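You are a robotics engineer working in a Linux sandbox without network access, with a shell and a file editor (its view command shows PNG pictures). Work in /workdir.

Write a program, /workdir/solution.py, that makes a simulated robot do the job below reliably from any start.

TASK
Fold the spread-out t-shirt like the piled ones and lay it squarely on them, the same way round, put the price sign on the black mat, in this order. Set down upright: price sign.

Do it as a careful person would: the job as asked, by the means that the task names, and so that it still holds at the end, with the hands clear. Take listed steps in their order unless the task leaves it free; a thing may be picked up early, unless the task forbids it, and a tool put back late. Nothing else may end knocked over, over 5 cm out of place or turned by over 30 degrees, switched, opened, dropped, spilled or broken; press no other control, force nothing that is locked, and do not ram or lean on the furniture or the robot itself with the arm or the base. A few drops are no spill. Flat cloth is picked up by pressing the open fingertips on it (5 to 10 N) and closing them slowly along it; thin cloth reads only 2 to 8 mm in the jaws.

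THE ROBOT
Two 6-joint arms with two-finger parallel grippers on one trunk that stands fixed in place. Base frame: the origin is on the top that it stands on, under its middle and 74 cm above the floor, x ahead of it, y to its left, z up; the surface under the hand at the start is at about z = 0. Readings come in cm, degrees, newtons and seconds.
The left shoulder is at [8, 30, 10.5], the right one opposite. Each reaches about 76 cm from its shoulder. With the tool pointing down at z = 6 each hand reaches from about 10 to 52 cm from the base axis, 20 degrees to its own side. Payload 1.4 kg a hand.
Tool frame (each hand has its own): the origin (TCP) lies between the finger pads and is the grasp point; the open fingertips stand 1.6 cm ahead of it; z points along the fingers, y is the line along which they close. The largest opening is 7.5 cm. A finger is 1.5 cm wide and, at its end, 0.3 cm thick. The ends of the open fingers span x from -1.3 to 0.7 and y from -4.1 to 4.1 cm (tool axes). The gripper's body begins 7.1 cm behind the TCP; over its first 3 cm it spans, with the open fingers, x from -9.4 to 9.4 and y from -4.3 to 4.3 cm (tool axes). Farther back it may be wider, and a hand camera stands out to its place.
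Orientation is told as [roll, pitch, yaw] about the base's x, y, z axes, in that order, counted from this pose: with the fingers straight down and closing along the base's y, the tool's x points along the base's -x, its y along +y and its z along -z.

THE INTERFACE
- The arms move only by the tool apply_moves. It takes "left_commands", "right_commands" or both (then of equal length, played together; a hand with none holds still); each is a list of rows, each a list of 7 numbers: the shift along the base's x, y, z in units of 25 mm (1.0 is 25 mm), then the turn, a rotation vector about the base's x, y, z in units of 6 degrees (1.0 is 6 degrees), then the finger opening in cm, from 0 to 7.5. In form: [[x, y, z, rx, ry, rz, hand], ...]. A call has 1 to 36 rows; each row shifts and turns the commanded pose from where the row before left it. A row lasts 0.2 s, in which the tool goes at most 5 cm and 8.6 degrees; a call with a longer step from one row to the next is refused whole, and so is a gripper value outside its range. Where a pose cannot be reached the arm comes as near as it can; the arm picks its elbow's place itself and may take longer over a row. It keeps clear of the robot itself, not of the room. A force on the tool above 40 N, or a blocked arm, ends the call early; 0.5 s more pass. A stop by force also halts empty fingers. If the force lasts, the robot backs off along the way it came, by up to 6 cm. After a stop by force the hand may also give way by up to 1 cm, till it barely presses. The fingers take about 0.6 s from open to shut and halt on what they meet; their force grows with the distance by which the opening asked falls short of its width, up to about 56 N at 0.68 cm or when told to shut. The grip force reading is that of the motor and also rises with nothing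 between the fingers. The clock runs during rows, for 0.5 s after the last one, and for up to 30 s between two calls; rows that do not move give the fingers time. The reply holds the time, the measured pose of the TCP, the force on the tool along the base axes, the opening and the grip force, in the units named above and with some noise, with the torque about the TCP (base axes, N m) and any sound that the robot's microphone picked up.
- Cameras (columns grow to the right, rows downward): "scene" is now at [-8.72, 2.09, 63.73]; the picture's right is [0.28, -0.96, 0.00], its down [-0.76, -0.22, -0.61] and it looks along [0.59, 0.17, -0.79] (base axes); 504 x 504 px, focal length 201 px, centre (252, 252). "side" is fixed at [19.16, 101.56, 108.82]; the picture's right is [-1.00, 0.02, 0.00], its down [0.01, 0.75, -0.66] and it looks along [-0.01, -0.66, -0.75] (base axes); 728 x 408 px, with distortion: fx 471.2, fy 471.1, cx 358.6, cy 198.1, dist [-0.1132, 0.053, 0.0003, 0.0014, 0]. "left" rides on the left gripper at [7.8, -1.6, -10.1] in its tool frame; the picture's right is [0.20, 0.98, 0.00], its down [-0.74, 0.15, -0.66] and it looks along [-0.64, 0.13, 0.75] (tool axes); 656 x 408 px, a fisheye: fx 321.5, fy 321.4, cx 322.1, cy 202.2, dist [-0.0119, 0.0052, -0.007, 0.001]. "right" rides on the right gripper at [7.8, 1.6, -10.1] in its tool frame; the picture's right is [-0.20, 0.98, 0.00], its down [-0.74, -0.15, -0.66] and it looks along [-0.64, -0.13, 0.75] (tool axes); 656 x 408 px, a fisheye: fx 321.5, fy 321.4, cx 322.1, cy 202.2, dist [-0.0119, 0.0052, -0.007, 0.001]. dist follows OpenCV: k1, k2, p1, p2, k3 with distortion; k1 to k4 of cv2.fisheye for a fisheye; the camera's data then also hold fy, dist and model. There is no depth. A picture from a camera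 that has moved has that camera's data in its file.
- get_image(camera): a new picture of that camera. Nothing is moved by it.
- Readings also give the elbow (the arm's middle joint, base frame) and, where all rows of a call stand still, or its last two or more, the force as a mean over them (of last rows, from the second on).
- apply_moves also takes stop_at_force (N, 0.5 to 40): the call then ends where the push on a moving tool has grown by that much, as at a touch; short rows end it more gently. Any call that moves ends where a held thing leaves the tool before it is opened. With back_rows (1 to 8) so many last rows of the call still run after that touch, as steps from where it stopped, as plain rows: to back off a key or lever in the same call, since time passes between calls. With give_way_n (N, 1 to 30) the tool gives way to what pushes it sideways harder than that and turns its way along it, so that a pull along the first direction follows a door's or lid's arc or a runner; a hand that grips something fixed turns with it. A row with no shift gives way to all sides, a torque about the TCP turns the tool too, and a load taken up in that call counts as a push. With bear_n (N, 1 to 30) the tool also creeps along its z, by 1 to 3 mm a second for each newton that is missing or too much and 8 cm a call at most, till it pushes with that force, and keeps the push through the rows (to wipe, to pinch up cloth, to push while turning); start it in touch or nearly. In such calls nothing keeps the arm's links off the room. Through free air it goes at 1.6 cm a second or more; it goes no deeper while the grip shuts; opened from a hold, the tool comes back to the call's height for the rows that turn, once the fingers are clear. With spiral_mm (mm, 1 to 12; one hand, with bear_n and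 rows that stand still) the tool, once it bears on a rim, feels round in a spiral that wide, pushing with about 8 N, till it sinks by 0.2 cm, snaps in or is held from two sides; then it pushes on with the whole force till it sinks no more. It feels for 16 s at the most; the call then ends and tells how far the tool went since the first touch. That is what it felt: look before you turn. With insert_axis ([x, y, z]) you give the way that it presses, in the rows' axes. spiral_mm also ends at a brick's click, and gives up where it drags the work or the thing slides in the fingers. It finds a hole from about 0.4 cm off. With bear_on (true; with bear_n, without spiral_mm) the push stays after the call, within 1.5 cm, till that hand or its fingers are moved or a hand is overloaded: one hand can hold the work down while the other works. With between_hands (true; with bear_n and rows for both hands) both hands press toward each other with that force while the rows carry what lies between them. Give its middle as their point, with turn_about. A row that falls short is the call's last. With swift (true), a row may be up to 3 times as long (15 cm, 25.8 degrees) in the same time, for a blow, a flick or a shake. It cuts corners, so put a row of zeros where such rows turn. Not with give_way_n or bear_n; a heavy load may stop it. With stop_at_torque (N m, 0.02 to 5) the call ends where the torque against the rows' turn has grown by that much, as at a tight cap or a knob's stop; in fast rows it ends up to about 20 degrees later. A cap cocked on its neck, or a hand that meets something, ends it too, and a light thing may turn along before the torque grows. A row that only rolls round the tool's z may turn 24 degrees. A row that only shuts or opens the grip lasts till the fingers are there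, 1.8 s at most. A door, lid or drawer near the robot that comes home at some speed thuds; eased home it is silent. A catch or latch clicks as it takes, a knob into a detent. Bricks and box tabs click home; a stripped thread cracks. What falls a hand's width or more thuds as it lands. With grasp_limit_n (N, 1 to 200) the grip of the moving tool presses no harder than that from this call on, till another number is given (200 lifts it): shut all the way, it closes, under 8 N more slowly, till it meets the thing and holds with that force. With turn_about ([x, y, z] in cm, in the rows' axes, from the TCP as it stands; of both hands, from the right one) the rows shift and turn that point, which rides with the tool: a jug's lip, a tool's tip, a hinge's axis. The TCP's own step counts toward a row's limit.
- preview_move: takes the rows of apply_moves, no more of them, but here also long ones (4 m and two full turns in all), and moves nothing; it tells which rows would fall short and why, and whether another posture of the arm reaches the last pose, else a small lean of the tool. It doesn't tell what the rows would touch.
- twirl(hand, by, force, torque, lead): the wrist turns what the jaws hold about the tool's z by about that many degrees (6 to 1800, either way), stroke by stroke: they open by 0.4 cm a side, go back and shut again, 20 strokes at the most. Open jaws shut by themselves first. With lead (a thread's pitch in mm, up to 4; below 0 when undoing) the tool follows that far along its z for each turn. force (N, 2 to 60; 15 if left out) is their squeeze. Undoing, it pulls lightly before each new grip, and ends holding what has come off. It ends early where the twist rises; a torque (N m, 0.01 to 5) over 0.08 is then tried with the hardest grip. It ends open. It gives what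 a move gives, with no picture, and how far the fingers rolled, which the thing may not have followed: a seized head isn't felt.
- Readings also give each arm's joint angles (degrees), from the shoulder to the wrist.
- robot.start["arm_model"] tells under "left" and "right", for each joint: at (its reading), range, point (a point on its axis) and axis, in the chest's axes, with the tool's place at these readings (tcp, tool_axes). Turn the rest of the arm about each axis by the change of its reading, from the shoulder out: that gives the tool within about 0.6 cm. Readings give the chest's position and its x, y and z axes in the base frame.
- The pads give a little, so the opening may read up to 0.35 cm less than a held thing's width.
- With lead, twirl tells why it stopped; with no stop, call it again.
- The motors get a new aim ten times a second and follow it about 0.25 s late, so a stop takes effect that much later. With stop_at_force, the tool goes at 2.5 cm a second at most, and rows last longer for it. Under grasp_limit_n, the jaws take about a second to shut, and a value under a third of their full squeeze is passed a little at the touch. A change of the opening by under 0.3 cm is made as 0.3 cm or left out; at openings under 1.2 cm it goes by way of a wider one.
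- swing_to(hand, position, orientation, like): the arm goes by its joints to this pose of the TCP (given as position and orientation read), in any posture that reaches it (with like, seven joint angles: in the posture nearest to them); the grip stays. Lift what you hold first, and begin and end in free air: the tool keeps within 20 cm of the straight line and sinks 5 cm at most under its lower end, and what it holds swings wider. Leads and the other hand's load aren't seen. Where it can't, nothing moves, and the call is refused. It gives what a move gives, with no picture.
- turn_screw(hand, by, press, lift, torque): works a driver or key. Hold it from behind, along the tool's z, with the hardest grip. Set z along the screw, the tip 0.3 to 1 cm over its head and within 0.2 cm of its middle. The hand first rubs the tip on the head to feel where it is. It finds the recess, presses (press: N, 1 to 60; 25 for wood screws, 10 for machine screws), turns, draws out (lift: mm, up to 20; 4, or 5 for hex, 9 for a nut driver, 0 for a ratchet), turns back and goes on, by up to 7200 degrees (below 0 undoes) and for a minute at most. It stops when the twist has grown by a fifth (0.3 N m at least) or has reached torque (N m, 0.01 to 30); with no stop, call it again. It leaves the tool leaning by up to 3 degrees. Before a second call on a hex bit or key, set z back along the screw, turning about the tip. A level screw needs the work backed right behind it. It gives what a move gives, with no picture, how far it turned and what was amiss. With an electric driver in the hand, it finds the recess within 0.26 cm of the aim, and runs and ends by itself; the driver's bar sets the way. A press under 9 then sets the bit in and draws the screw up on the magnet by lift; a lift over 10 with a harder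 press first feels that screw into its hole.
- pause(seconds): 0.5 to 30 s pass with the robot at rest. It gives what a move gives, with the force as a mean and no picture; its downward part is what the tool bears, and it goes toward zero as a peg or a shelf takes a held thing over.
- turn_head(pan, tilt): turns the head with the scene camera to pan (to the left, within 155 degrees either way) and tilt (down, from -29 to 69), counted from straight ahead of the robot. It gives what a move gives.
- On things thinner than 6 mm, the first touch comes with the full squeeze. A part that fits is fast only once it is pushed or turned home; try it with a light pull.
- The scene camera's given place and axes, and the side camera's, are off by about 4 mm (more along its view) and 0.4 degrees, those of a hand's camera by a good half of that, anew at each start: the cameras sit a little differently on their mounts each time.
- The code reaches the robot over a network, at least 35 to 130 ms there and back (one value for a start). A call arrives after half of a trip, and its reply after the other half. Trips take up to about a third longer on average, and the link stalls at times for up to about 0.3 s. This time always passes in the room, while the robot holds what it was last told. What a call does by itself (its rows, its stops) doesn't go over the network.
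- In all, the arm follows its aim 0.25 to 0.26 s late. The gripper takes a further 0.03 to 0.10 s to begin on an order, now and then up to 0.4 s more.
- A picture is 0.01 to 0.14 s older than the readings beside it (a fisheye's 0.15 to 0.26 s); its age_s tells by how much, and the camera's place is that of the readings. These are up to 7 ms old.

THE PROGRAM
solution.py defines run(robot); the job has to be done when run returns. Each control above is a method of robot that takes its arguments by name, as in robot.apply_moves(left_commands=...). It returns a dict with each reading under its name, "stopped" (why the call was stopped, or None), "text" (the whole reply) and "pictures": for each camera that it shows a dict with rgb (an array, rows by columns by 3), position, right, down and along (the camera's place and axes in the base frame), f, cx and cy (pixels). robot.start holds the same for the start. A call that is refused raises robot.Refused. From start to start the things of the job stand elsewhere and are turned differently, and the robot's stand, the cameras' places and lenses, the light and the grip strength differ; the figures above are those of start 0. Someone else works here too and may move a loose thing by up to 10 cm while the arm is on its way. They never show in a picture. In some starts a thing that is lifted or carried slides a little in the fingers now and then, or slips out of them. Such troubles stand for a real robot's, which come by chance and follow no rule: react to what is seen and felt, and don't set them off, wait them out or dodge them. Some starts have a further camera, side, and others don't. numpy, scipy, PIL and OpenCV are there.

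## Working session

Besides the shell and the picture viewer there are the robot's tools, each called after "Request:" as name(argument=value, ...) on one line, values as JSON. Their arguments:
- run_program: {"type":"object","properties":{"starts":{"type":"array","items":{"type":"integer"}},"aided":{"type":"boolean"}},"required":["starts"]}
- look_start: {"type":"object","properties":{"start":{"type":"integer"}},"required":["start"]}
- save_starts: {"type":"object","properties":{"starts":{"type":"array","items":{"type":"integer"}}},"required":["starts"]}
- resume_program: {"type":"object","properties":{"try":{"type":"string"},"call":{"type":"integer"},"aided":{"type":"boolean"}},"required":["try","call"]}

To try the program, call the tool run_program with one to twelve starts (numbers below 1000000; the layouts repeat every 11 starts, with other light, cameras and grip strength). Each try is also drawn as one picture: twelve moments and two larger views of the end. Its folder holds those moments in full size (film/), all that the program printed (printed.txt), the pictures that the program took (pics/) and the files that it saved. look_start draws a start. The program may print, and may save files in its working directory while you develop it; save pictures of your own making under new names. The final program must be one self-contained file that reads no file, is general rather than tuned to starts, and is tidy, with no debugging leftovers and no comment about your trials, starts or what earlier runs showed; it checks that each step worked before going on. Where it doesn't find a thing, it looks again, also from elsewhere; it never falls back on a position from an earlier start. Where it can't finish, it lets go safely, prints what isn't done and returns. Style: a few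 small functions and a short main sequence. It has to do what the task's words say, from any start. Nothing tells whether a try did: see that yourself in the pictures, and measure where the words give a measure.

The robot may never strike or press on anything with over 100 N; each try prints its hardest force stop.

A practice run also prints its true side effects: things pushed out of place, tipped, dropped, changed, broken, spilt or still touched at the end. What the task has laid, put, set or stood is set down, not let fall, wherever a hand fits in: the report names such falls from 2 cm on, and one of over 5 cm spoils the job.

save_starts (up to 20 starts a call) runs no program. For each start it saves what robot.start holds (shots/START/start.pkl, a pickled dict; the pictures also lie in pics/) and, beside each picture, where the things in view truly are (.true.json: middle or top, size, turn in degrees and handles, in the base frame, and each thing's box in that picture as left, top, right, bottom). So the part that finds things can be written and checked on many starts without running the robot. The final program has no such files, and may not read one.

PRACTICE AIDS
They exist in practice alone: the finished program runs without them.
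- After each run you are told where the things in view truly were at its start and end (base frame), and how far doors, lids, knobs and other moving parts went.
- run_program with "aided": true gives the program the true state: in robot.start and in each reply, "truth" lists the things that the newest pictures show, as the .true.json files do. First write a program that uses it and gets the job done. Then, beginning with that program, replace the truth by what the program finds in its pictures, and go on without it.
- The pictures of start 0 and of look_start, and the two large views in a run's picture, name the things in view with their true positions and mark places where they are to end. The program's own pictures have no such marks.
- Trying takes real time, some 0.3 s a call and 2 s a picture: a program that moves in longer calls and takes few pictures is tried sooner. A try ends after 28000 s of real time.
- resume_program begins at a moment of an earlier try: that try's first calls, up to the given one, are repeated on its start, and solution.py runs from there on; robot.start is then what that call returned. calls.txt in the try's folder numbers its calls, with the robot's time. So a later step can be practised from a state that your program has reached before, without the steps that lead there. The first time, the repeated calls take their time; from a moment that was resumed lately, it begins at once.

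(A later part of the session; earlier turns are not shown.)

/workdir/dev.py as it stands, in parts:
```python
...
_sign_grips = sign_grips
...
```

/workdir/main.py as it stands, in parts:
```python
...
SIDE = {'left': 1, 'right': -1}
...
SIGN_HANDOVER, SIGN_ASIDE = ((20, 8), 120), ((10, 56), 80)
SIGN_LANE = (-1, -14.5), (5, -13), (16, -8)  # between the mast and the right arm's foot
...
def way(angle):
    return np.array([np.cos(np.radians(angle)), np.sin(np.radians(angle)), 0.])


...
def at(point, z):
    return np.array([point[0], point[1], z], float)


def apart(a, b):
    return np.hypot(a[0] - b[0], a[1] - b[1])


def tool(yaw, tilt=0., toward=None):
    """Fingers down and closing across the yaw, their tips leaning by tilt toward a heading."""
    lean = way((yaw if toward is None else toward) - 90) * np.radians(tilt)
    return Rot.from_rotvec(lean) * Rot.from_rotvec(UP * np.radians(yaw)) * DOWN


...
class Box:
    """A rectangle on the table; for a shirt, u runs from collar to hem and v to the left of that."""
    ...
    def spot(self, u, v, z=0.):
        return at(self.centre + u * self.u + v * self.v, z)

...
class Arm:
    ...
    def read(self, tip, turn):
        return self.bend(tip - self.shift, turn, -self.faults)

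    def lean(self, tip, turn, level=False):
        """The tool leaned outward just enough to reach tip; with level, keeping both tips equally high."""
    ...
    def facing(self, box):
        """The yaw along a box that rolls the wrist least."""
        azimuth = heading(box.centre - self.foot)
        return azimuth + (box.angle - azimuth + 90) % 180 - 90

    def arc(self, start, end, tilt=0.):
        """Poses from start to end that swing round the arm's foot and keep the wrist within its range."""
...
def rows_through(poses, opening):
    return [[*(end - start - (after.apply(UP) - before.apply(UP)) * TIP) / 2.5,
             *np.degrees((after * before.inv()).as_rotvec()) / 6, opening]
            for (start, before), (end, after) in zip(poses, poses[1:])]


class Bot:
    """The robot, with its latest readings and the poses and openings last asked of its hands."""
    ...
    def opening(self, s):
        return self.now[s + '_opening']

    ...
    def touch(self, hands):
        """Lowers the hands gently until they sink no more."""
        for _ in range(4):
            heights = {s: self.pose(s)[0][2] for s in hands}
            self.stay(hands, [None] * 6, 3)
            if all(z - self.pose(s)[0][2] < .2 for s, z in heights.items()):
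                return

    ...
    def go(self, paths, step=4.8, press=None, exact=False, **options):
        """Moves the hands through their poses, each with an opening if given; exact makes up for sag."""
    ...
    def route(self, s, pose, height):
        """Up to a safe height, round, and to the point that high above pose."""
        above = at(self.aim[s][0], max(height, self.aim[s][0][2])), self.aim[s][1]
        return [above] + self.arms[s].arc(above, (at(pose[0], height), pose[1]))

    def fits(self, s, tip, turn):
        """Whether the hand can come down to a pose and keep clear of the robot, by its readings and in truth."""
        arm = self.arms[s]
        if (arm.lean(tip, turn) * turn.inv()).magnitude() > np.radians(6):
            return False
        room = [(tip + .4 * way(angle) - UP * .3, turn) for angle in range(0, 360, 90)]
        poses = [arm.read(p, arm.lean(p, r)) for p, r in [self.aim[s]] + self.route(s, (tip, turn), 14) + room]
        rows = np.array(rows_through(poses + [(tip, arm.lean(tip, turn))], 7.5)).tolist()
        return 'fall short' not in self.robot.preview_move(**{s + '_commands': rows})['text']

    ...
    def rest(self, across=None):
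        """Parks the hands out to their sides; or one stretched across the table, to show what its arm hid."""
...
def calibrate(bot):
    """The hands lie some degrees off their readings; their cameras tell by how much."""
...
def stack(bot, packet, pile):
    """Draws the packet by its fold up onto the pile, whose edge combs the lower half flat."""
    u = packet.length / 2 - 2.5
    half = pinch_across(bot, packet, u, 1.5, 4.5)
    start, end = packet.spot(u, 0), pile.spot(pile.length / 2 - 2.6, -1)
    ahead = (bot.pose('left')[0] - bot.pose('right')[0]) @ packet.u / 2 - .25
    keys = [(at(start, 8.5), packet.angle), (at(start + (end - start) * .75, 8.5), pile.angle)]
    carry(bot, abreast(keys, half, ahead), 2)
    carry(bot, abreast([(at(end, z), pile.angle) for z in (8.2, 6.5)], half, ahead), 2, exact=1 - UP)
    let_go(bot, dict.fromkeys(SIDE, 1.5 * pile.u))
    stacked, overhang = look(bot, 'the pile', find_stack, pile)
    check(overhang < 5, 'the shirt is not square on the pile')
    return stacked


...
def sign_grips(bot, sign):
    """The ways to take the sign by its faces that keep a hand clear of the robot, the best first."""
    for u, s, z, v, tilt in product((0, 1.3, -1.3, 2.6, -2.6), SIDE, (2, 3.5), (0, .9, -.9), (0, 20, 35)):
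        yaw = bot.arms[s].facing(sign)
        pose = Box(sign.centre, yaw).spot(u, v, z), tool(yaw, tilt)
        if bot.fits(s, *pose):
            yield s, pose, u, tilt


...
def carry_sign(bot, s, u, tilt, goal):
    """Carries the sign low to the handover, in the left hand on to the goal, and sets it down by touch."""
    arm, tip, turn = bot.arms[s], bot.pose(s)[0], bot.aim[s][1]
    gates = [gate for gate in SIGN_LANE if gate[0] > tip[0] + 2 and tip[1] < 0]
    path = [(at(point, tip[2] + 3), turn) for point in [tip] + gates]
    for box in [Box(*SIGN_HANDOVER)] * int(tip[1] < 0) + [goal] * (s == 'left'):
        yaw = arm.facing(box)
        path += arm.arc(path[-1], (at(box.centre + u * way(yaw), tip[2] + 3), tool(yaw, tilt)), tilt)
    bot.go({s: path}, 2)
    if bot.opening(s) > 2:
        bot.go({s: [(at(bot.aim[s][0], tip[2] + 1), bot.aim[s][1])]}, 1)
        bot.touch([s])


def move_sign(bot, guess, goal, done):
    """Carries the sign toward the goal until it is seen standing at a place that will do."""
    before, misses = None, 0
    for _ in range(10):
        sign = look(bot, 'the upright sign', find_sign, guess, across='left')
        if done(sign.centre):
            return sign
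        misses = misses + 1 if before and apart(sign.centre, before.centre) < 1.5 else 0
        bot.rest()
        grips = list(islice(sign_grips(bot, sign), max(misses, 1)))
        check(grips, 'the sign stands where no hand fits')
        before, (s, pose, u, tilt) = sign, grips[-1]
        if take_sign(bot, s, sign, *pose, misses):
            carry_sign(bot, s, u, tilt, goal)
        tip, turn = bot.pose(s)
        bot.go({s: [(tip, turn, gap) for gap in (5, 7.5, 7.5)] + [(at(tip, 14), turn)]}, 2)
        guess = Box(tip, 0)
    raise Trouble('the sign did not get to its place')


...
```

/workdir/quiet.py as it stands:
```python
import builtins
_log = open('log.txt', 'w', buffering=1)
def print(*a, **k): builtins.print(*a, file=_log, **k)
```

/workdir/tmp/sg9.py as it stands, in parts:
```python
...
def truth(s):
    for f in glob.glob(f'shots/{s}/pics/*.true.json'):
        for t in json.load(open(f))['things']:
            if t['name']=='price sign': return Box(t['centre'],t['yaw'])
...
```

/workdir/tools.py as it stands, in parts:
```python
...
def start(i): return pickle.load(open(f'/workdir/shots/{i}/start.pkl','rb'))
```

View /workdir/tmp/z.png

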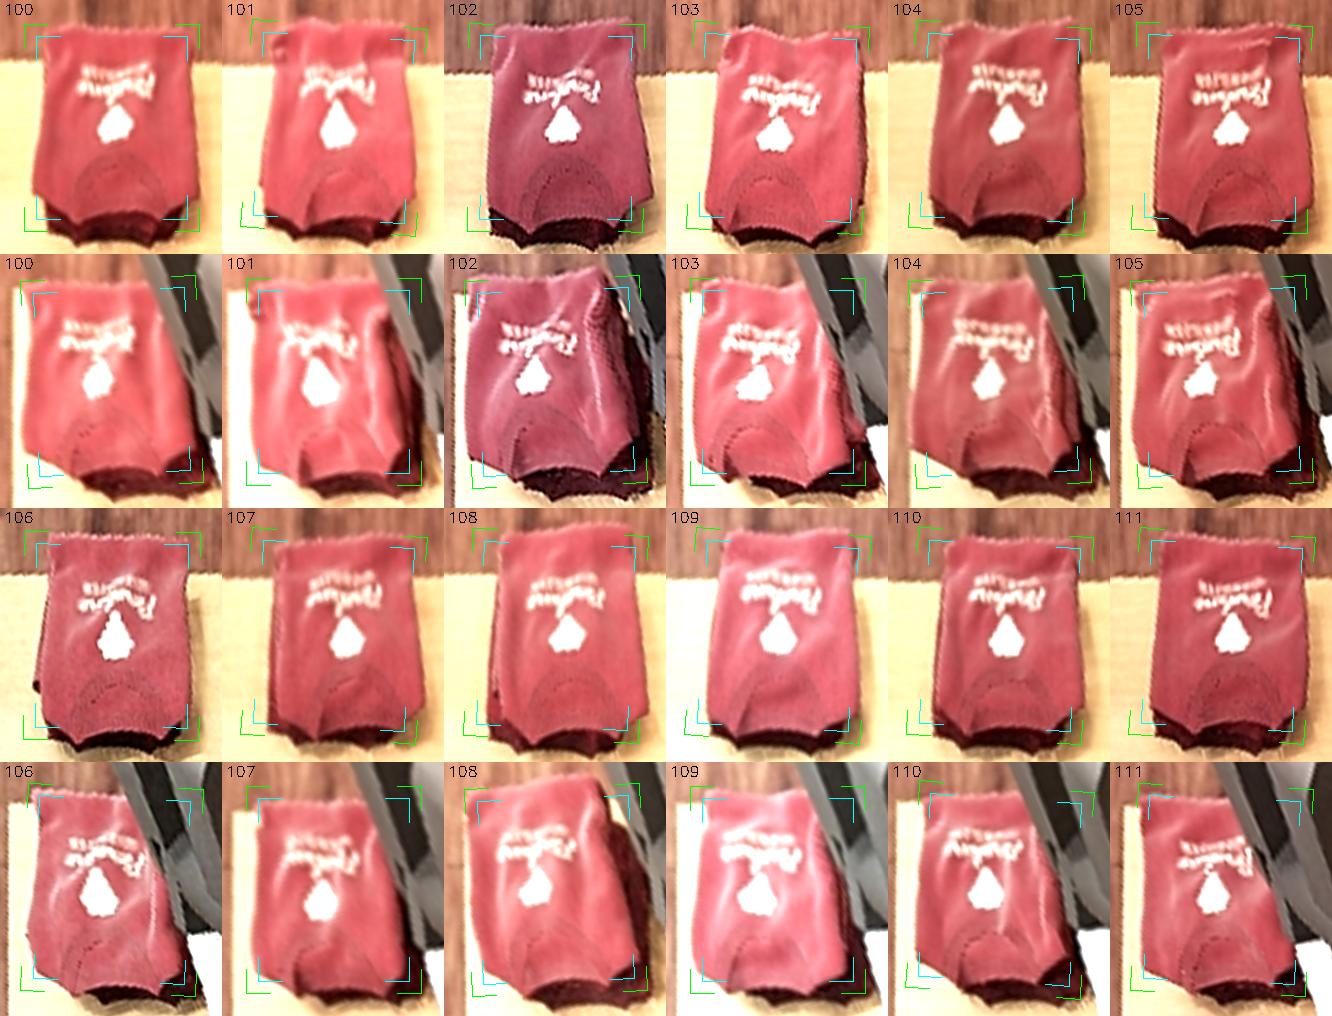

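```bash
cd /workdir; grep -n "" runs/040_start111/log.txt | sed -n '/return_pile/,$p' | grep -v return_pile | cut -c1-420 | tail -60
```

```text
172:  SEEN the pile (<[47. 22.] a=-2.4 22.0x17.3>, np.float64(0.793889590517713))
189:#169 320s rest<look<look |l [14.8 58.1 14.9] k1 t4 F[3 6 3] g7.47 |r [ 19.7 -55.8  14.2] k-0 t0 F[ 1 -1  0] g7.50
190:#172 pic scene
191:    T shirt [[34.7, 42.6, 5.0], [55.2, 43.1, 5.2], [53.8, 61.0, 6.4], [34.1, 61.8, 5.0]] 7.6 own [[37.0, 46.5, 5.5], [37.5, 53.2, 5.0], [39.0, 48.2, 6.6], [41.8, 55.2, 5.0]] neck [33.5, 51.0, 4.3]
192:    T price  [5.8, -14.6, 3.0] 131.0 0
193:    T folded [43.8, 51.5, 3.1] 90.0 0
194:    T folded [43.0, 50.8, 1.0] 89.0 0
195:  SEEN the pile (<[43.5 50. ] a=1.6 22.0x17.3>, np.float64(0.8503664342358181))
196:#173 327s rest<look<look |l [35.2  0.5 15.7] k-0 t15 F[-7  7 -6] g7.47 |r [ 19.7 -55.8  14.2] k-0 t0 F[-1  0 -1] g7.50
197:#176 pic scene
198:    T shirt [[34.7, 42.6, 5.0], [55.2, 43.1, 5.2], [53.8, 61.0, 6.4], [34.1, 61.8, 5.0]] 7.6 own [[37.0, 46.5, 5.5], [37.5, 53.2, 5.0], [39.0, 48.2, 6.6], [41.8, 55.2, 5.0]] neck [33.5, 51.0, 4.3]
199:    T price  [5.8, -14.6, 3.0] 131.0 0
200:  SEEN the black mat <[20.5 46.2] a=90.0 0.0x0.0>
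201:#177 331s rest<look<look |l [35.2  0.5 15.7] k-0 t15 F[-6  6 -5] g7.47 |r [ 19.7 -55.8  14.2] k-0 t0 F[ 1 -1  0] g7.50
202:#180 pic scene
203:    T shirt [[34.7, 42.6, 5.0], [55.2, 43.1, 5.2], [53.8, 61.0, 6.4], [34.1, 61.8, 5.0]] 7.6 own [[37.0, 46.5, 5.5], [37.5, 53.2, 5.0], [39.0, 48.2, 6.6], [41.8, 55.2, 5.0]] neck [33.5, 51.0, 4.3]
204:    T price  [5.8, -14.6, 3.0] 131.0 0
205:  sign <[  5.2 -14.5] a=129.0 0.0x0.0> 0.00
206:  SEEN the upright sign <[  5.2 -14.5] a=129.0 0.0x0.0>
207:#181 338s rest<move_sign |l [14.8 57.8 15.1] k0 t4 F[ 0 -3 -3] g7.47 |r [ 19.7 -55.8  14.2] k-0 t0 F[ 1 -4  1] g7.50
208:  GRIP left [  5.2 -14.5   2. ] 0 35
209:#185 344s take_sign<move_sign |l [  4.7 -13.8  14.2] k-1 t33 F[ 0  7 -4] g7.47
210:#186 346s take_sign<move_sign |l [  4.9 -14.2   9. ] k-0 t34 F[-1 -1  2] g7.47
211:#188 pic left
212:  sign <[  5.2 -15.2] a=132.0 0.0x0.0> 0.00
213:#189 351s take_sign<move_sign |l [  4.8 -14.9   2.2] k-1 t35 F[0 1 3] g7.47
214:#190 353s take_sign<move_sign |l [  4.8 -15.    2.2] k-1 t35 F[0 0 4] g3.13
215:#191 354s carry_sign<move_sign |l [  7.7 -13.    4.6] k1 t34 F[-2 -7  0] g3.13 STOP None time_s: 354.4 left_position: [8.54, -12.57, 6.33] left_orientation: [3.5, -33.4, -51.9] left_wrist_force: [-1.9, -7.4, -0.1] left_wrist_torque: [0.04, -0.03, 0.09] left_opening: 3.13 left_grasp_force:
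216:#192 355s carry_sign<move_sign |l [  7.6 -13.1   4.6] k1 t34 F[-2 -7  0] g3.13 STOP None time_s: 355.2 left_position: [8.5, -12.61, 6.33] left_orientation: [3.4, -33.4, -52.2] left_wrist_force: [-1.7, -7.1, -0.4] left_wrist_torque: [0.05, -0.05, 0.09] left_opening: 3.13 left_grasp_force: 
217:#193 356s touch<carry_sign<move_sign |l [  7.6 -13.    4.5] k1 t34 F[-1 -7  0] g3.13 STOP None time_s: 356.0 left_position: [8.49, -12.58, 6.24] left_orientation: [3.4, -33.4, -52.2] left_wrist_force: [-1.4, -7.1, 0.3] left_wrist_torque: [0.04, -0.02, 0.09] left_opening: 3.13 left_grasp_force: 
218:#194 359s move_sign |l [  7.7 -13.8  14.1] k-0 t35 F[ 0  1 -3] g7.50
219:#195 362s rest<look<look |l [35.6  0.1 16.3] k-2 t16 F[1 0 1] g7.50 |r [ 19.6 -55.6  14.3] k-0 t0 F[ 0  0 -1] g7.50
220:#198 pic scene
221:    T shirt [[34.7, 42.6, 5.0], [55.2, 43.1, 5.2], [53.8, 61.0, 6.4], [34.1, 61.8, 5.0]] 7.6 own [[37.0, 46.5, 5.5], [37.5, 53.2, 5.0], [39.0, 48.2, 6.6], [41.8, 55.2, 5.0]] neck [33.5, 51.0, 4.3]
222:    T price  [8.0, -12.0, 3.0] 122.0 0
223:  sign <[  7.5 -12. ] a=123.0 0.0x0.0> 0.00
224:  SEEN the upright sign <[  7.5 -12. ] a=123.0 0.0x0.0>
225:#199 369s rest<move_sign |l [15.1 57.7 15.8] k-1 t6 F[1 0 0] g7.50 |r [ 19.6 -55.6  14.3] k-0 t0 F[ 2 -4  1] g7.50
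226:  GRIP left [  7.5 -12.    2. ] 0 0
227:#201 375s take_sign<move_sign |l [  7.9 -11.9  15.1] k-7 t14 F[-2  7 -5] g7.50
228:#202 376s take_sign<move_sign |l [  7.7 -12.1   9.9] k-4 t7 F[ 0 -1  3] g7.50
229:#204 pic left
230:  sign <[  6.8 -12. ] a=120.0 0.0x0.0> 0.00
231:#205 382s take_sign<move_sign |l [  7.1 -12.6   2.6] k-2 t3 F[1 0 3] g7.50
232:#206 383s take_sign<move_sign |l [  7.1 -12.7   2.5] k-2 t4 F[2 4 2] g3.13
233:#207 388s carry_sign<move_sign |l [23.4 12.5  6.3] k-1 t1 F[ 5 -4  0] g3.13
234:#208 393s carry_sign<move_sign |l [20.6 46.2  6.5] k-1 t2 F[2 1 0] g3.13
235:#209 394s carry_sign<move_sign |l [20.5 46.2  5. ] k-1 t2 F[ 0 -1  2] g3.13
236:#210 396s touch<carry_sign<move_sign |l [20.5 46.3  3.8] k-1 t3 F[0 0 1] g3.13
237:#211 398s touch<carry_sign<move_sign |l [20.5 46.3  2.7] k-1 t3 F[0 0 2] g3.13
238:#212 399s touch<carry_sign<move_sign |l [20.6 46.3  2.3] k-1 t3 F[ 1 -1  7] g3.13
239:#213 401s touch<carry_sign<move_sign |l [20.6 46.3  2.3] k-1 t3 F[ 1 -1  5] g3.13
240:#214 404s move_sign |l [20.8 46.4 13.9] k-2 t5 F[ 0 -1 -3] g7.48
241:#215 408s rest<look<look |l [35.2  0.4 15.8] k-2 t16 F[-7  5 -6] g7.48 |r [ 19.6 -55.6  14.3] k-0 t0 F[0 0 0] g7.50
242:#218 pic scene
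243:    T shirt [[34.7, 42.6, 5.0], [55.2, 43.1, 5.2], [53.8, 61.0, 6.4], [34.1, 61.8, 5.0]] 7.6 own [[37.0, 46.5, 5.5], [37.5, 53.2, 5.0], [39.0, 48.2, 6.6], [41.8, 55.2, 5.0]] neck [33.5, 51.0, 4.3]
244:    T price  [20.5, 44.8, 3.2] -90.0 0
245:  sign <[20.  44.2] a=90.0 0.0x0.0> 0.00
246:  SEEN the upright sign <[20.  44.2] a=90.0 0.0x0.0>
247:#219 416s rest |l [15.  57.4 15.3] k-1 t5 F[1 4 2] g7.48 |r [ 19.5 -55.5  14.3] k-0 t0 F[ 3 -6  4] g7.50
```

```bash
cd /workdir; for d in runs/040_start*; do echo -n "$d "; grep "T price" $d/log.txt | sed -n '1p;$p' | tr '\n' ' '; grep "SEEN the black" $d/log.txt | tr '\n' ' '; grep "T black\|T mat" $d/log.txt | tail -1 | tr '\n' ' '; grep "SEEN the upright" $d/log.txt | tail -1; done | sed 's/  */ /g'
```

```text
runs/040_start100 T price [5.8, -14.6, 3.0] 131.0 0 T price [21.6, 46.2, 3.2] -89.0 0 SEEN the black mat <[21.2 47.2] a=90.0 0.0x0.0> SEEN the upright sign <[21.8 46.5] a=90.0 0.0x0.0>
runs/040_start101 T price [10.7, -14.0, 3.0] -60.0 0 T price [20.5, 47.5, 3.2] 90.0 0 SEEN the black mat <[20.5 47.2] a=90.0 0.0x0.0> SEEN the upright sign <[20. 47.8] a=90.0 0.0x0.0>
runs/040_start102 T price [2.1, -13.1, 3.0] -128.0 0 T price [21.1, 46.9, 3.2] 90.0 0 SEEN the black mat <[21.2 47.1] a=90.0 0.0x0.0> SEEN the upright sign <[21.5 47. ] a=90.0 0.0x0.0>
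runs/040_start103 T price [7.7, -9.5, 3.0] -133.0 0 T price [20.5, 47.1, 3.2] 89.0 0 SEEN the black mat <[20.8 47.4] a=90.0 0.0x0.0> SEEN the upright sign <[20.5 47.5] a=90.0 0.0x0.0>
runs/040_start104 T price [1.6, -12.9, 3.0] -110.0 0 T price [21.0, 47.1, 3.2] 89.0 0 SEEN the black mat <[20.6 46.8] a=90.0 0.0x0.0> SEEN the upright sign <[20.8 46.8] a=90.0 0.0x0.0>
runs/040_start105 T price [1.7, -17.4, 3.0] -119.0 0 T price [20.5, 46.8, 3.2] 89.0 0 SEEN the black mat <[21.2 46.9] a=90.0 0.0x0.0> SEEN the upright sign <[20.8 47. ] a=90.0 0.0x0.0>
runs/040_start106 T price [2.7, -16.4, 3.0] 53.0 0 T price [20.8, 46.5, 3.2] -90.0 0 SEEN the black mat <[20.5 46.5] a=90.0 0.0x0.0> SEEN the upright sign <[20.5 46. ] a=90.0 0.0x0.0>
runs/040_start107 T price [10.0, -11.1, 3.0] 103.0 0 T price [20.2, 47.5, 3.2] -90.0 0 SEEN the black mat <[20.1 45.9] a=90.0 0.0x0.0> SEEN the upright sign <[19.2 46.2] a=90.0 0.0x0.0>
runs/040_start108 T price [4.0, -15.4, 3.0] -16.0 0 T price [20.7, 46.5, 3.2] 89.0 0 SEEN the black mat <[21. 47.8] a=90.0 0.0x0.0> SEEN the upright sign <[21. 47.2] a=90.0 0.0x0.0>
runs/040_start109 T price [0.3, -15.2, 3.0] 38.0 0 T price [20.7, 46.6, 3.2] -91.0 0 SEEN the black mat <[20.6 47. ] a=90.0 0.0x0.0> SEEN the upright sign <[20.5 46.5] a=90.0 0.0x0.0>
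runs/040_start110 T price [16.4, -16.8, 3.0] 103.0 0 T price [20.4, 47.6, 3.2] -90.0 0 SEEN the black mat <[20.4 45.9] a=90.0 0.0x0.0> SEEN the upright sign <[19.8 46.2] a=90.0 0.0x0.0>
runs/040_start111 T price [5.8, -14.6, 3.0] 131.0 0 T price [20.5, 44.8, 3.2] -90.0 0 SEEN the black mat <[20.5 46.2] a=90.0 0.0x0.0> SEEN the upright sign <[20. 44.2] a=90.0 0.0x0.0>
```

```bash
cd /workdir; cat mk.sh; echo ----; cat dev.py; echo ----; ls; ls tmp | head -80; grep -h "STOP None" runs/03[5-9]*/log.txt runs/040*/log.txt | cut -c1-110 | head -40
```

```text
#!/bin/bash
# usage: mk.sh "VARIANTS-expression" "starts" [experiment.py]
cat quiet.py main.py dev.py model.txt $3 > solution.py
echo "VARIANTS = ${1:-None}" >> solution.py
python3 -c "
from tools import start
print('KEYS =',[float(start(s)['pictures']['scene']['f']) for s in ${2:-range(12)}])" >> solution.py
python3 -c "import ast;ast.parse(open('/workdir/solution.py').read())"
----


# ---- dev only
np.set_printoptions(precision=1, suppress=True, linewidth=250)
import sys as _sys
VARIANTS = None
P = {}
FAKE = False
ARMS = {}
_init = Bot.__init__


def _bot_init(self, robot):
    _init(self, robot)
    ARMS.update(self.arms)


Bot.__init__ = _bot_init


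def _who():
    f, names = _sys._getframe(2), []
    while f:
        n = f.f_code.co_name
        if n not in ('send', 'stay', 'go', 'run', '_run', 'do_job', '<dictcomp>', '<module>', 'carry', 'fold_shirt') and f.f_globals is globals():
            names.append(n)
        f = f.f_back
    return '<'.join(names[:3])


def _truth(r):
    for t in r.get('truth') or []:
        if 'corners' in t:
            print('    T shirt', t['corners'], t['top_z'], 'own', t['own_corners'], 'neck', t.get('neck'))
        elif 'fold' in t['name'] or 'sign' in t['name']:
            print('    T', t['name'][:6], t.get('centre'), t.get('yaw'), t.get('tilt'))


class Spy:
    def __init__(self, robot):
        self.r, self.start, self.Refused, self.n, self.pic = robot, robot.start, robot.Refused, 0, 0

    def apply_moves(self, **k):
        try:
            r = self.r.apply_moves(**k)
        except self.Refused as e:
            print('REFUSED', e)
            raise
        self.n += 1
        line = f"#{self.n} {r['time_s']:.0f}s {_who()}"
        for s in SIDE:
            if s + '_commands' in k:
                turn = Rot.from_euler('xyz', r[s + '_orientation'], degrees=True) * DOWN
                tip = np.array(r[s + '_position']) + turn.apply(UP) * TIP
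                if ARMS:
                    tip, turn = ARMS[s].true(tip, turn)
                line += f" |{s[0]} {tip} k{np.degrees(np.arcsin(turn.apply([0, 1, 0])[2])):.0f} t{np.degrees(np.arccos(min(1, -turn.apply(UP)[2]))):.0f} F{np.round(r[s + '_wrist_force']).astype(int)} g{r[s + '_opening']:.2f}"
        if r['stopped'] or 'out of reach' in r['text']:
            line += ' STOP ' + str(r['stopped']) + ' ' + r['text'][:200].replace('\n', ' ')
        print(line)
        return r

    def get_image(self, camera):
        r = self.r.get_image(camera=camera)
        self.n += 1
        print(f'#{self.n} pic {camera}')
        if camera == 'scene':
            _truth(r)
        return r

    def __getattr__(self, name):
        def call(**k):
            r = getattr(self.r, name)(**k)
            self.n += 1
            if name not in ('pause', 'turn_head', 'preview_move'):
                print(f'#{self.n} {name}', r['text'][:120].replace('\n', ' ') if name == 'preview_move' else k)
            return r
        return call


Box.__repr__ = lambda b: f'<{b.centre[:2]} a={b.angle:.1f} {b.length:.1f}x{b.width:.1f}>'
_look, _run, _find_sign = look, run, find_sign


def look(bot, what, find, *args, **k):
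    if FAKE:
        bot.rest(**k)
        found = fake_look(bot, what, find, *args)
    else:
        found = _look(bot, what, find, *args, **k)
    print('  SEEN', what, str(found)[:100].replace('\n', ' '))
    return found


def find_sign(cam, guess=None):
    found = FAKE_SIGN[0] if FAKE else _find_sign(cam, guess)
    print('  sign', found, '%.2f' % P.get('score', 0))
    return found


_stack = stack


def close_up(bot, box):
    for places in ({'left': (box.spot(-8, 24, 9), -70), 'right': (box.spot(-8, -24, 9), 70)}, {'left': (box.spot(-10, 4, 20), -10)}):
        bot.go({s: bot.route(s, (p, tool(a, 20 * (p[2] < 10))), 15) + [(p, tool(a, 20 * (p[2] < 10)), 7.5)] for s, (p, a) in places.items()})
        for s in places:
            bot.snap(s)
        bot.rest()


def stack(bot, packet, pile):
    found = _stack(bot, packet, pile)
    if P.get('close'):
        close_up(bot, found)
    return found


def run(robot):
    robot.start.setdefault('arm_model', MODEL)
    if VARIANTS and 'scene' in robot.start['pictures']:
        f = robot.start['pictures']['scene']['f']
        k = int(np.argmin(np.abs(np.array(KEYS) - f)))
        P.update(VARIANTS[k % len(VARIANTS)] if abs(KEYS[k] - f) < .002 else {})
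    print(P)
    (globals().get('experiment') or _run)(Spy(robot))


_sign_grips = sign_grips


def sign_grips(bot, sign):
    for grip in _sign_grips(bot, sign):
        print('  GRIP', grip[0], grip[1][0], *grip[2:])
        yield grip
----
chk.py
crops.py
dev.py
fake.py
kin.py
lib.py
main.py
mk.sh
model.txt
old
pics
quiet.py
runs
seq.py
sheet.py
shots
solution.py
start0
steps.py
strip.py
tmp
tools.py
tops.py
vis.py
x1.py
x2.py
x3.py
x4.py
x5.py
ap.py
c1.py
c2.py
c3.py
c4.py
c5.py
c6.py
cl.py
cor.py
cu.py
dr.py
ds.py
ends.py
fin.py
hm.py
hs.py
hs2.py
hs3.py
jq.py
k1.py
k2.py
k3.py
m1.py
m2.py
main_025.py
main_033.py
main_034.py
main_035.py
main_038.py
main_039.py
matchk.py
pk.npy
pk.py
pk2.py
pl.py
pnp.py
ref.pkl
rg.py
scenes.png
sg.py
sg10.py
sg11.py
sg2.py
sg3.py
sg4.py
sg5.py
sg6.py
sg7.py
sg8.py
sg9.py
sh.py
sides.png
sl.py
sm.py
sm2.py
sm3.py
sm4.py
st.py
st2.py
top.py
tr.py
tv.py
tv2.py
tv3.py
v1.py
v2.py
v3.py
v4.py
v5.py
z.png
z1.png
z2.png
#42 58s take_sign<move_sign |l [ 10.9 -14.2   2.6] k-1 t21 F[-1  0  3] g7.51 STOP None time_s: 58.1 left_posit
#184 341s take_sign<move_sign |l [  1.8 -13.4   2.1] k1 t1 F[-1  0  2] g7.49 STOP None time_s: 341.1 left_posi
#201 362s carry_sign<move_sign |l [  9.1 -12.7   3.5] k1 t34 F[-2 -6  0] g3.15 STOP None time_s: 361.8 left_po
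#202 363s carry_sign<move_sign |l [  9.1 -12.7   3.3] k1 t34 F[-2 -7 -1] g3.15 STOP None time_s: 362.6 left_po
#203 363s touch<carry_sign<move_sign |l [  9.1 -12.8   3.3] k1 t34 F[-1 -7  0] g3.15 STOP None time_s: 363.4 l
#197 413s take_sign<move_sign |l [  1.7 -13.4   2.6] k1 t20 F[-2  0  3] g7.48 STOP None time_s: 413.1 left_pos
#157 292s rest<look<look |l [15.1 57.9 14.9] k-0 t4 F[ 0  0 -1] g7.49 |r [ 49.5 -33.8  13.7] k-4 t10 F[9 0 4] 
#234 383s take_sign<move_sign |r [  3.5 -15.    3.3] k-1 t1 F[-2 -1  2] g7.49 STOP None time_s: 383.3 left_pos
#105 207s slide<bring |l [44.8 11.8 11.4] k-4 t10 F[-7  3 -4] g6.00 |r [17.8  8.3 12. ] k1 t23 F[-2 -6 -1] g6.
#111 218s draw_back<slide<bring |l [45.8 10.2  5.8] k-1 t1 F[-5  2 -3] g6.00 |r [14.8 11.2  6.7] k-1 t26 F[ 0 
#112 219s rest<look<look |l [45.5 14.1 15.1] k-6 t11 F[ 6 -2  4] g6.00 |r [15.  10.6 15.5] k-1 t26 F[-1 -1 -3]
#230 363s take_sign<move_sign |r [  3.6 -15.2   4. ] k-1 t1 F[-2  0  3] g7.49 STOP None time_s: 363.3 left_pos
#187 332s take_sign<move_sign |l [  5.1 -14.3   3.6] k-1 t20 F[-2  0  3] g7.49 STOP None time_s: 331.6 left_po
#187 341s take_sign<move_sign |l [  2.1 -13.4   3.9] k1 t2 F[-1  3  1] g7.45 STOP None time_s: 341.0 left_posi
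#187 347s take_sign<move_sign |l [  1.1 -12.7   2.5] k0 t1 F[-1  0  3] g7.48 STOP None time_s: 347.4 left_posi
#219 349s take_sign<move_sign |r [  4.  -14.7   4.1] k0 t1 F[-2  0  2] g7.47 STOP None time_s: 349.2 left_posi
#191 354s carry_sign<move_sign |l [  7.7 -13.    4.6] k1 t34 F[-2 -7  0] g3.13 STOP None time_s: 354.4 left_po
#192 355s carry_sign<move_sign |l [  7.6 -13.1   4.6] k1 t34 F[-2 -7  0] g3.13 STOP None time_s: 355.2 left_po
#193 356s touch<carry_sign<move_sign |l [  7.6 -13.    4.5] k1 t34 F[-1 -7  0] g3.13 STOP None time_s: 356.0 l
```

```bash
cd /workdir; cp main.py tmp/main_040.py
python3 - <<'EOF'
s=open('main.py').read()
def rep(a,b):
    global s
    assert s.count(a)==1,a
    s=s.replace(a,b)
rep('''    def fits(self, s, tip, turn):
        """Whether the hand can come down to a pose and keep clear of the robot, by its readings and in truth."""
''','''    def fits(self, s, tip, turn, onward):
        """Whether the hand keeps clear of the robot, by its readings and in truth, down to a pose and onward."""
''')
rep('''        poses = [arm.read(p, arm.lean(p, r)) for p, r in [self.aim[s]] + self.route(s, (tip, turn), 14) + room]
        rows = np.array(rows_through(poses + [(tip, arm.lean(tip, turn))], 7.5)).tolist()
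''','''        there, away = ([arm.read(p, arm.lean(p, r)) for p, r in poses]
                       for poses in ([self.aim[s]] + self.route(s, (tip, turn), 14) + room, onward))
        rows = np.array(rows_through(there + [(tip, arm.lean(tip, turn))] + away, 7.5)).tolist()
''')
rep('''def sign_grips(bot, sign):
''','''def sign_path(bot, s, tip, turn, u, tilt, goal):
    """A low way for the held sign: out of the lane to the handover, and in the left hand on to the goal."""
    gates = [gate for gate in SIGN_LANE if gate[0] > tip[0] + 2 and tip[1] < 0]
    path = [(at(point, tip[2] + 3), turn) for point in [tip] + gates]
    for box in [Box(*SIGN_HANDOVER)] * int(tip[1] < 0) + [goal] * (s == 'left'):
        yaw = bot.arms[s].facing(box)
        path += bot.arms[s].arc(path[-1], (at(box.centre + u * way(yaw), tip[2] + 3), tool(yaw, tilt)), tilt)
    return path


def sign_grips(bot, sign, goal):
''')
rep('''        if bot.fits(s, *pose):
''','''        if bot.fits(s, *pose, sign_path(bot, s, *pose, u, tilt, goal)):
''')
rep('''    """Carries the sign low to the handover, in the left hand on to the goal, and sets it down by touch."""
    arm, tip, turn = bot.arms[s], bot.pose(s)[0], bot.aim[s][1]
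    gates = [gate for gate in SIGN_LANE if gate[0] > tip[0] + 2 and tip[1] < 0]
    path = [(at(point, tip[2] + 3), turn) for point in [tip] + gates]
    for box in [Box(*SIGN_HANDOVER)] * int(tip[1] < 0) + [goal] * (s == 'left'):
        yaw = arm.facing(box)
        path += arm.arc(path[-1], (at(box.centre + u * way(yaw), tip[2] + 3), tool(yaw, tilt)), tilt)
    bot.go({s: path}, 2)
    if bot.opening(s) > 2:
''','''    """Carries the sign on its way, or back a stretch where that is blocked, and sets it down by touch."""
    tip = bot.pose(s)[0]
    path = sign_path(bot, s, tip, bot.aim[s][1], u, tilt, goal)
    if not bot.go({s: path}, 2) and bot.opening(s) > 2:
        here = bot.pose(s)[0]
        detours = [apart(a, here) + apart(here, b) - apart(a, b) for (a, _), (b, _) in zip(path, path[1:])]
        bot.go({s: [path[np.argmin(detours or [0])]]}, 2)
    if bot.opening(s) > 2:
''')
rep("islice(sign_grips(bot, sign), max","islice(sign_grips(bot, sign, goal), max")
rep("pile.length / 2 - 2.6, -1","pile.length / 2 - 2.7, -1")
open('main.py','w').write(s)
d=open('dev.py').read()
d=d.replace('''def sign_grips(bot, sign):
    for grip in _sign_grips(bot, sign):''','''def sign_grips(bot, sign, goal):
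    for grip in _sign_grips(bot, sign, goal):''')
open('dev.py','w').write(d)
EOF
cat quiet.py
cat > x6.py <<'EOF'


def experiment(robot):
    import re
    bot = Bot(robot)
    calibrate(bot)
    bot.rest()
    rng = np.random.default_rng(int(robot.start['pictures']['scene']['f'] * 1000))
    goal = Box((21, 47), 90)
    for i in range(45):
        sign = Box((rng.uniform(-1, 17), rng.uniform(-18, -9)), rng.uniform(0, 180))
        first = both = None
        n = 0
        for u, s, z, v, tilt in product((0, 1.3, -1.3, 2.6, -2.6), SIDE, (2, 3.5), (0, .9, -.9), (0, 20, 35)):
            yaw = bot.arms[s].facing(sign)
            pose = Box(sign.centre, yaw).spot(u, v, z), tool(yaw, tilt)
            n += 1
            if bot.fits(s, *pose, sign_path(bot, s, *pose, u, tilt, goal)):
                both = (u, s, z, v, tilt)
                first = first or both
                break
            if not first and bot.fits(s, *pose, []):
                first = (u, s, z, v, tilt)
        print('FEAS', sign, n, first, both, 'SAME' if first == both else 'DIFF')
EOF
./mk.sh "None" "[0]" x6.py
```

```text
import builtins
_log = open('log.txt', 'w', buffering=1)
def print(*a, **k): builtins.print(*a, file=_log, **k)
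```

Request:
run_program(starts=[0,1,2,3])

```text
start 0: the program ran to its end; ended at 132 s after 1007 calls; force stops 0; side effects: none; picture: runs/041_start0/film.png
truly, at the start (base frame, cm): red t-shirt middle [34.5, 12.1, 0.2], its own corners (two of the hem, then the upper outer ends) [[59.9, -0.9, 0.2], [54.9, 32.0, 0.2], [19.4, 35.4, 0.3], [26.9, -14.5, 0.3]], the middle of its top edge [14.4, 9.1, 0.2], 100% lying open; price sign middle [16.4, -16.8, 3.0], turned 103.0 degrees; black mat top [21.0, 47.0, 0.2], turned 90.0 degrees; folded red t-shirt middle [44.2, 52.2, 3.1], turned 91.0 degrees; folded red t-shirt middle [43.1, 52.9, 1.0], turned 89.0 degrees
truly, at the end (base frame, cm): red t-shirt middle [34.5, 12.1, 0.2], its own corners (two of the hem, then the upper outer ends) [[59.9, -0.9, 0.2], [54.9, 32.0, 0.2], [19.4, 35.4, 0.3], [26.9, -14.5, 0.3]], the middle of its top edge [14.4, 9.1, 0.2], 100% lying open; price sign middle [16.4, -16.8, 3.0], turned 103.0 degrees; black mat top [21.0, 47.0, 0.2], turned 90.0 degrees; folded red t-shirt middle [44.2, 52.2, 3.1], turned 91.0 degrees; folded red t-shirt middle [43.1, 52.9, 1.0], turned 89.0 degrees

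start 1: the program ran to its end; ended at 101 s after 907 calls; force stops 0; side effects: none; picture: runs/041_start1/film.png
truly, at the start (base frame, cm): red t-shirt middle [29.6, 3.5, 0.2], its own corners (two of the hem, then the upper outer ends) [[55.4, -8.7, 0.2], [49.3, 24.1, 0.2], [13.7, 26.2, 0.2], [22.9, -23.4, 0.3]], the middle of its top edge [9.7, -0.2, 0.2], 100% lying open; price sign middle [5.8, -14.6, 3.0], turned 131.0 degrees; black mat top [21.0, 47.0, 0.2], turned 90.0 degrees; folded red t-shirt middle [44.2, 52.2, 3.1], turned 91.0 degrees; folded red t-shirt middle [43.1, 52.9, 1.0], turned 89.0 degrees
truly, at the end (base frame, cm): red t-shirt middle [29.6, 3.5, 0.2], its own corners (two of the hem, then the upper outer ends) [[55.4, -8.7, 0.2], [49.3, 24.1, 0.2], [13.7, 26.2, 0.2], [22.9, -23.4, 0.3]], the middle of its top edge [9.7, -0.2, 0.2], 100% lying open; price sign middle [5.8, -14.6, 3.0], turned 131.0 degrees; black mat top [21.0, 47.0, 0.2], turned 90.0 degrees; folded red t-shirt middle [44.2, 52.2, 3.1], turned 91.0 degrees; folded red t-shirt middle [43.1, 52.9, 1.0], turned 89.0 degrees

start 2: the program ran to its end; ended at 219 s after 1464 calls; force stops 0; side effects: none; picture: runs/041_start2/film.png
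truly, at the start (base frame, cm): red t-shirt middle [31.8, 7.8, 0.2], its own corners (two of the hem, then the upper outer ends) [[55.8, -7.6, 0.2], [54.0, 25.6, 0.2], [19.0, 32.4, 0.3], [21.6, -18.0, 0.3]], the middle of its top edge [11.5, 6.7, 0.2], 100% lying open; price sign middle [10.7, -14.0, 3.0], turned -60.0 degrees; black mat top [21.0, 47.0, 0.2], turned 90.0 degrees; folded red t-shirt middle [44.2, 52.2, 3.1], turned 91.0 degrees; folded red t-shirt middle [43.1, 52.9, 1.0], turned 89.0 degrees
truly, at the end (base frame, cm): red t-shirt middle [31.8, 7.8, 0.2], its own corners (two of the hem, then the upper outer ends) [[55.8, -7.6, 0.2], [54.0, 25.6, 0.2], [19.0, 32.4, 0.3], [21.6, -18.0, 0.3]], the middle of its top edge [11.5, 6.7, 0.2], 100% lying open; price sign middle [10.7, -14.0, 3.0], turned -60.0 degrees; black mat top [21.0, 47.0, 0.2], turned 90.0 degrees; folded red t-shirt middle [44.2, 52.2, 3.1], turned 91.0 degrees; folded red t-shirt middle [43.1, 52.9, 1.0], turned 89.0 degrees

start 3: the program ran to its end; ended at 112 s after 965 calls; force stops 0; side effects: none; picture: runs/041_start3/film.png
truly, at the start (base frame, cm): red t-shirt middle [35.4, 11.7, 0.2], its own corners (two of the hem, then the upper outer ends) [[59.7, -3.3, 0.2], [57.3, 29.9, 0.2], [22.2, 36.0, 0.3], [25.8, -14.3, 0.3]], the middle of its top edge [15.2, 10.2, 0.2], 100% lying open; price sign middle [2.1, -13.1, 3.0], turned -128.0 degrees; black mat top [21.0, 47.0, 0.2], turned 90.0 degrees; folded red t-shirt middle [44.2, 52.2, 3.1], turned 91.0 degrees; folded red t-shirt middle [43.1, 52.9, 1.0], turned 89.0 degrees
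truly, at the end (base frame, cm): red t-shirt middle [35.4, 11.7, 0.2], its own corners (two of the hem, then the upper outer ends) [[59.7, -3.3, 0.2], [57.3, 29.9, 0.2], [22.2, 36.0, 0.3], [25.8, -14.3, 0.3]], the middle of its top edge [15.2, 10.2, 0.2], 100% lying open; price sign middle [2.1, -13.1, 3.0], turned -128.0 degrees; black mat top [21.0, 47.0, 0.2], turned 90.0 degrees; folded red t-shirt middle [44.2, 52.2, 3.1], turned 91.0 degrees; folded red t-shirt middle [43.1, 52.9, 1.0], turned 89.0 degrees
```

```bash
cd /workdir; grep -h FEAS runs/041*/log.txt | grep -c SAME; grep -h FEAS runs/041*/log.txt | grep "DIFF\|None" | sed 's/ 0.0x0.0//'; echo; grep -h FEAS runs/041*/log.txt | grep SAME | sed 's/.*> [0-9]* //; s/) .*//' | sort | uniq -c | sort -rn
```

```text
174
FEAS <[  6.4 -13.2] a=118.7> 10 (0, 'left', 2, -0.9, 20) (0, 'left', 3.5, 0, 0) DIFF
FEAS <[ 10.7 -17.4] a=149.7> 180 None None SAME
FEAS <[  4.6 -14. ] a=127.6> 11 (0, 'left', 2, 0, 35) (0, 'left', 3.5, 0, 20) DIFF
FEAS <[  8.6 -17.8] a=158.2> 180 None None SAME
FEAS <[  1.1 -12.1] a=17.8> 2 (0, 'left', 2, 0, 0) (0, 'left', 2, 0, 20) DIFF
FEAS <[ 10.  -17.6] a=145.5> 180 None None SAME
FEAS <[  5.9 -17.8] a=161.0> 180 None None SAME
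FEAS <[  8.2 -15. ] a=133.2> 14 (0, 'left', 2, 0.9, 35) (0, 'left', 3.5, 0.9, 20) DIFF
FEAS <[  2.1 -15.6] a=158.2> 12 (0, 'left', 2, 0, 35) (0, 'left', 3.5, 0, 35) DIFF
FEAS <[  4.5 -16.3] a=16.8> 180 None None SAME
FEAS <[  3.1 -17.6] a=109.5> 5 (0, 'left', 2, 0, 35) (0, 'left', 2, 0.9, 20) DIFF

    104 (0, 'left', 2, 0, 0
     23 (0, 'left', 2, 0, 20
      6 (0, 'left', 2, 0, 35
      5 None None SAME
      3 (0, 'left', 3.5, 0.9, 20
      3 (0, 'left', 2, 0.9, 20
      3 (0, 'left', 2, 0.9, 0
      2 (1.3, 'right', 3.5, 0.9, 0
      2 (0, 'right', 3.5, 0.9, 0
      2 (0, 'right', 3.5, -0.9, 20
      2 (0, 'right', 3.5, -0.9, 0
      2 (0, 'right', 2, -0.9, 35
      2 (0, 'left', 2, -0.9, 35
      2 (0, 'left', 2, -0.9, 0
      1 (2.6, 'right', 3.5, -0.9, 0
      1 (2.6, 'right', 2, 0, 0
      1 (1.3, 'right', 3.5, -0.9, 0
      1 (1.3, 'right', 2, 0, 0
      1 (1.3, 'right', 2, -0.9, 0
      1 (0, 'right', 2, 0, 0
      1 (0, 'left', 3.5, 0.9, 35
      1 (0, 'left', 3.5, 0.9, 0
      1 (0, 'left', 3.5, 0, 20
      1 (0, 'left', 3.5, 0, 0
      1 (0, 'left', 3.5, -0.9, 35
      1 (0, 'left', 2, 0.9, 35
      1 (-1.3, 'right', 3.5, 0.9, 20
```

```bash
cd /workdir; cat > x7.py <<'EOF'


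def experiment(robot):
    bot = Bot(robot)
    calibrate(bot)
    bot.rest()
    rng = np.random.default_rng(int(robot.start['pictures']['scene']['f'] * 1000))
    goal = Box((21, 47), 90)

    def first(sign, us, zs, vs, tilts, skews=(0,), leans=(0,)):
        for skew, lean, u, s, z, v, tilt in product(skews, leans, us, SIDE, zs, vs, tilts):
            yaw = bot.arms[s].facing(sign)
            pose = Box(sign.centre, yaw).spot(u, v, z), Rot.from_rotvec(way(yaw) * np.radians(lean)) * tool(yaw + skew, tilt)
            if bot.fits(s, *pose, sign_path(bot, s, *pose, u, tilt, goal)):
                return s, u, z, v, tilt, skew, lean
    for i in range(14):
        sign = Box((rng.uniform(0, 13), rng.uniform(-19, -16.3)), rng.uniform(130, 205))
        base = first(sign, (0, 1.3, -1.3, 2.6, -2.6), (2, 3.5), (0, .9, -.9), (0, 20, 35))
        print('FEAS', sign, base)
        if not base:
            print('    tilt50', first(sign, (0, -1.3), (2, 3.5), (0, .9), (50,)))
            print('    tilt-20', first(sign, (0, 1.3, -1.3), (3.5,), (0, .9), (-20,)))
            print('    skew20', first(sign, (0, -1.3), (3.5,), (0, .9), (0, 20, 35), (20, -20)))
            print('    skew35', first(sign, (0, -1.3), (3.5,), (0,), (0, 20, 35), (35, -35)))
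            print('    lean12', first(sign, (0, -1.3), (3.5,), (0,), (0, 20, 35), (0,), (12, -12)))
            print('    lean22', first(sign, (0, -1.3), (3.5,), (0,), (0, 20, 35), (0,), (22, -22)))
EOF
./mk.sh "None" "[0]" x7.py
```

```text
(no output)
```

Request:
run_program(starts=[0,1,2], aided=true)

```text
start 0: the program ran to its end; ended at 205 s after 1719 calls; force stops 0; side effects: none; picture: runs/042_start0/film.png
truly, at the start (base frame, cm): red t-shirt middle [34.5, 12.1, 0.2], its own corners (two of the hem, then the upper outer ends) [[59.9, -0.9, 0.2], [54.9, 32.0, 0.2], [19.4, 35.4, 0.3], [26.9, -14.5, 0.3]], the middle of its top edge [14.4, 9.1, 0.2], 100% lying open; price sign middle [16.4, -16.8, 3.0], turned 103.0 degrees; black mat top [21.0, 47.0, 0.2], turned 90.0 degrees; folded red t-shirt middle [44.2, 52.2, 3.1], turned 91.0 degrees; folded red t-shirt middle [43.1, 52.9, 1.0], turned 89.0 degrees
truly, at the end (base frame, cm): red t-shirt middle [34.5, 12.1, 0.2], its own corners (two of the hem, then the upper outer ends) [[59.9, -0.9, 0.2], [54.9, 32.0, 0.2], [19.4, 35.4, 0.3], [26.9, -14.5, 0.3]], the middle of its top edge [14.4, 9.1, 0.2], 100% lying open; price sign middle [16.4, -16.8, 3.0], turned 103.0 degrees; black mat top [21.0, 47.0, 0.2], turned 90.0 degrees; folded red t-shirt middle [44.2, 52.2, 3.1], turned 91.0 degrees; folded red t-shirt middle [43.1, 52.9, 1.0], turned 89.0 degrees

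start 1: the program ran to its end; ended at 217 s after 2404 calls; force stops 0; side effects: none; picture: runs/042_start1/film.png
truly, at the start (base frame, cm): red t-shirt middle [29.6, 3.5, 0.2], its own corners (two of the hem, then the upper outer ends) [[55.4, -8.7, 0.2], [49.3, 24.1, 0.2], [13.7, 26.2, 0.2], [22.9, -23.4, 0.3]], the middle of its top edge [9.7, -0.2, 0.2], 100% lying open; price sign middle [5.8, -14.6, 3.0], turned 131.0 degrees; black mat top [21.0, 47.0, 0.2], turned 90.0 degrees; folded red t-shirt middle [44.2, 52.2, 3.1], turned 91.0 degrees; folded red t-shirt middle [43.1, 52.9, 1.0], turned 89.0 degrees
truly, at the end (base frame, cm): red t-shirt middle [29.6, 3.5, 0.2], its own corners (two of the hem, then the upper outer ends) [[55.4, -8.7, 0.2], [49.3, 24.1, 0.2], [13.7, 26.2, 0.2], [22.9, -23.4, 0.3]], the middle of its top edge [9.7, -0.2, 0.2], 100% lying open; price sign middle [5.8, -14.6, 3.0], turned 131.0 degrees; black mat top [21.0, 47.0, 0.2], turned 90.0 degrees; folded red t-shirt middle [44.2, 52.2, 3.1], turned 91.0 degrees; folded red t-shirt middle [43.1, 52.9, 1.0], turned 89.0 degrees

start 2: the program ran to its end; ended at 263 s after 1771 calls; force stops 0; side effects: none; picture: runs/042_start2/film.png
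truly, at the start (base frame, cm): red t-shirt middle [31.8, 7.8, 0.2], its own corners (two of the hem, then the upper outer ends) [[55.8, -7.6, 0.2], [54.0, 25.6, 0.2], [19.0, 32.4, 0.3], [21.6, -18.0, 0.3]], the middle of its top edge [11.5, 6.7, 0.2], 100% lying open; price sign middle [10.7, -14.0, 3.0], turned -60.0 degrees; black mat top [21.0, 47.0, 0.2], turned 90.0 degrees; folded red t-shirt middle [44.2, 52.2, 3.1], turned 91.0 degrees; folded red t-shirt middle [43.1, 52.9, 1.0], turned 89.0 degrees
truly, at the end (base frame, cm): red t-shirt middle [31.8, 7.8, 0.2], its own corners (two of the hem, then the upper outer ends) [[55.8, -7.6, 0.2], [54.0, 25.6, 0.2], [19.0, 32.4, 0.3], [21.6, -18.0, 0.3]], the middle of its top edge [11.5, 6.7, 0.2], 100% lying open; price sign middle [10.7, -14.0, 3.0], turned -60.0 degrees; black mat top [21.0, 47.0, 0.2], turned 90.0 degrees; folded red t-shirt middle [44.2, 52.2, 3.1], turned 91.0 degrees; folded red t-shirt middle [43.1, 52.9, 1.0], turned 89.0 degrees
```

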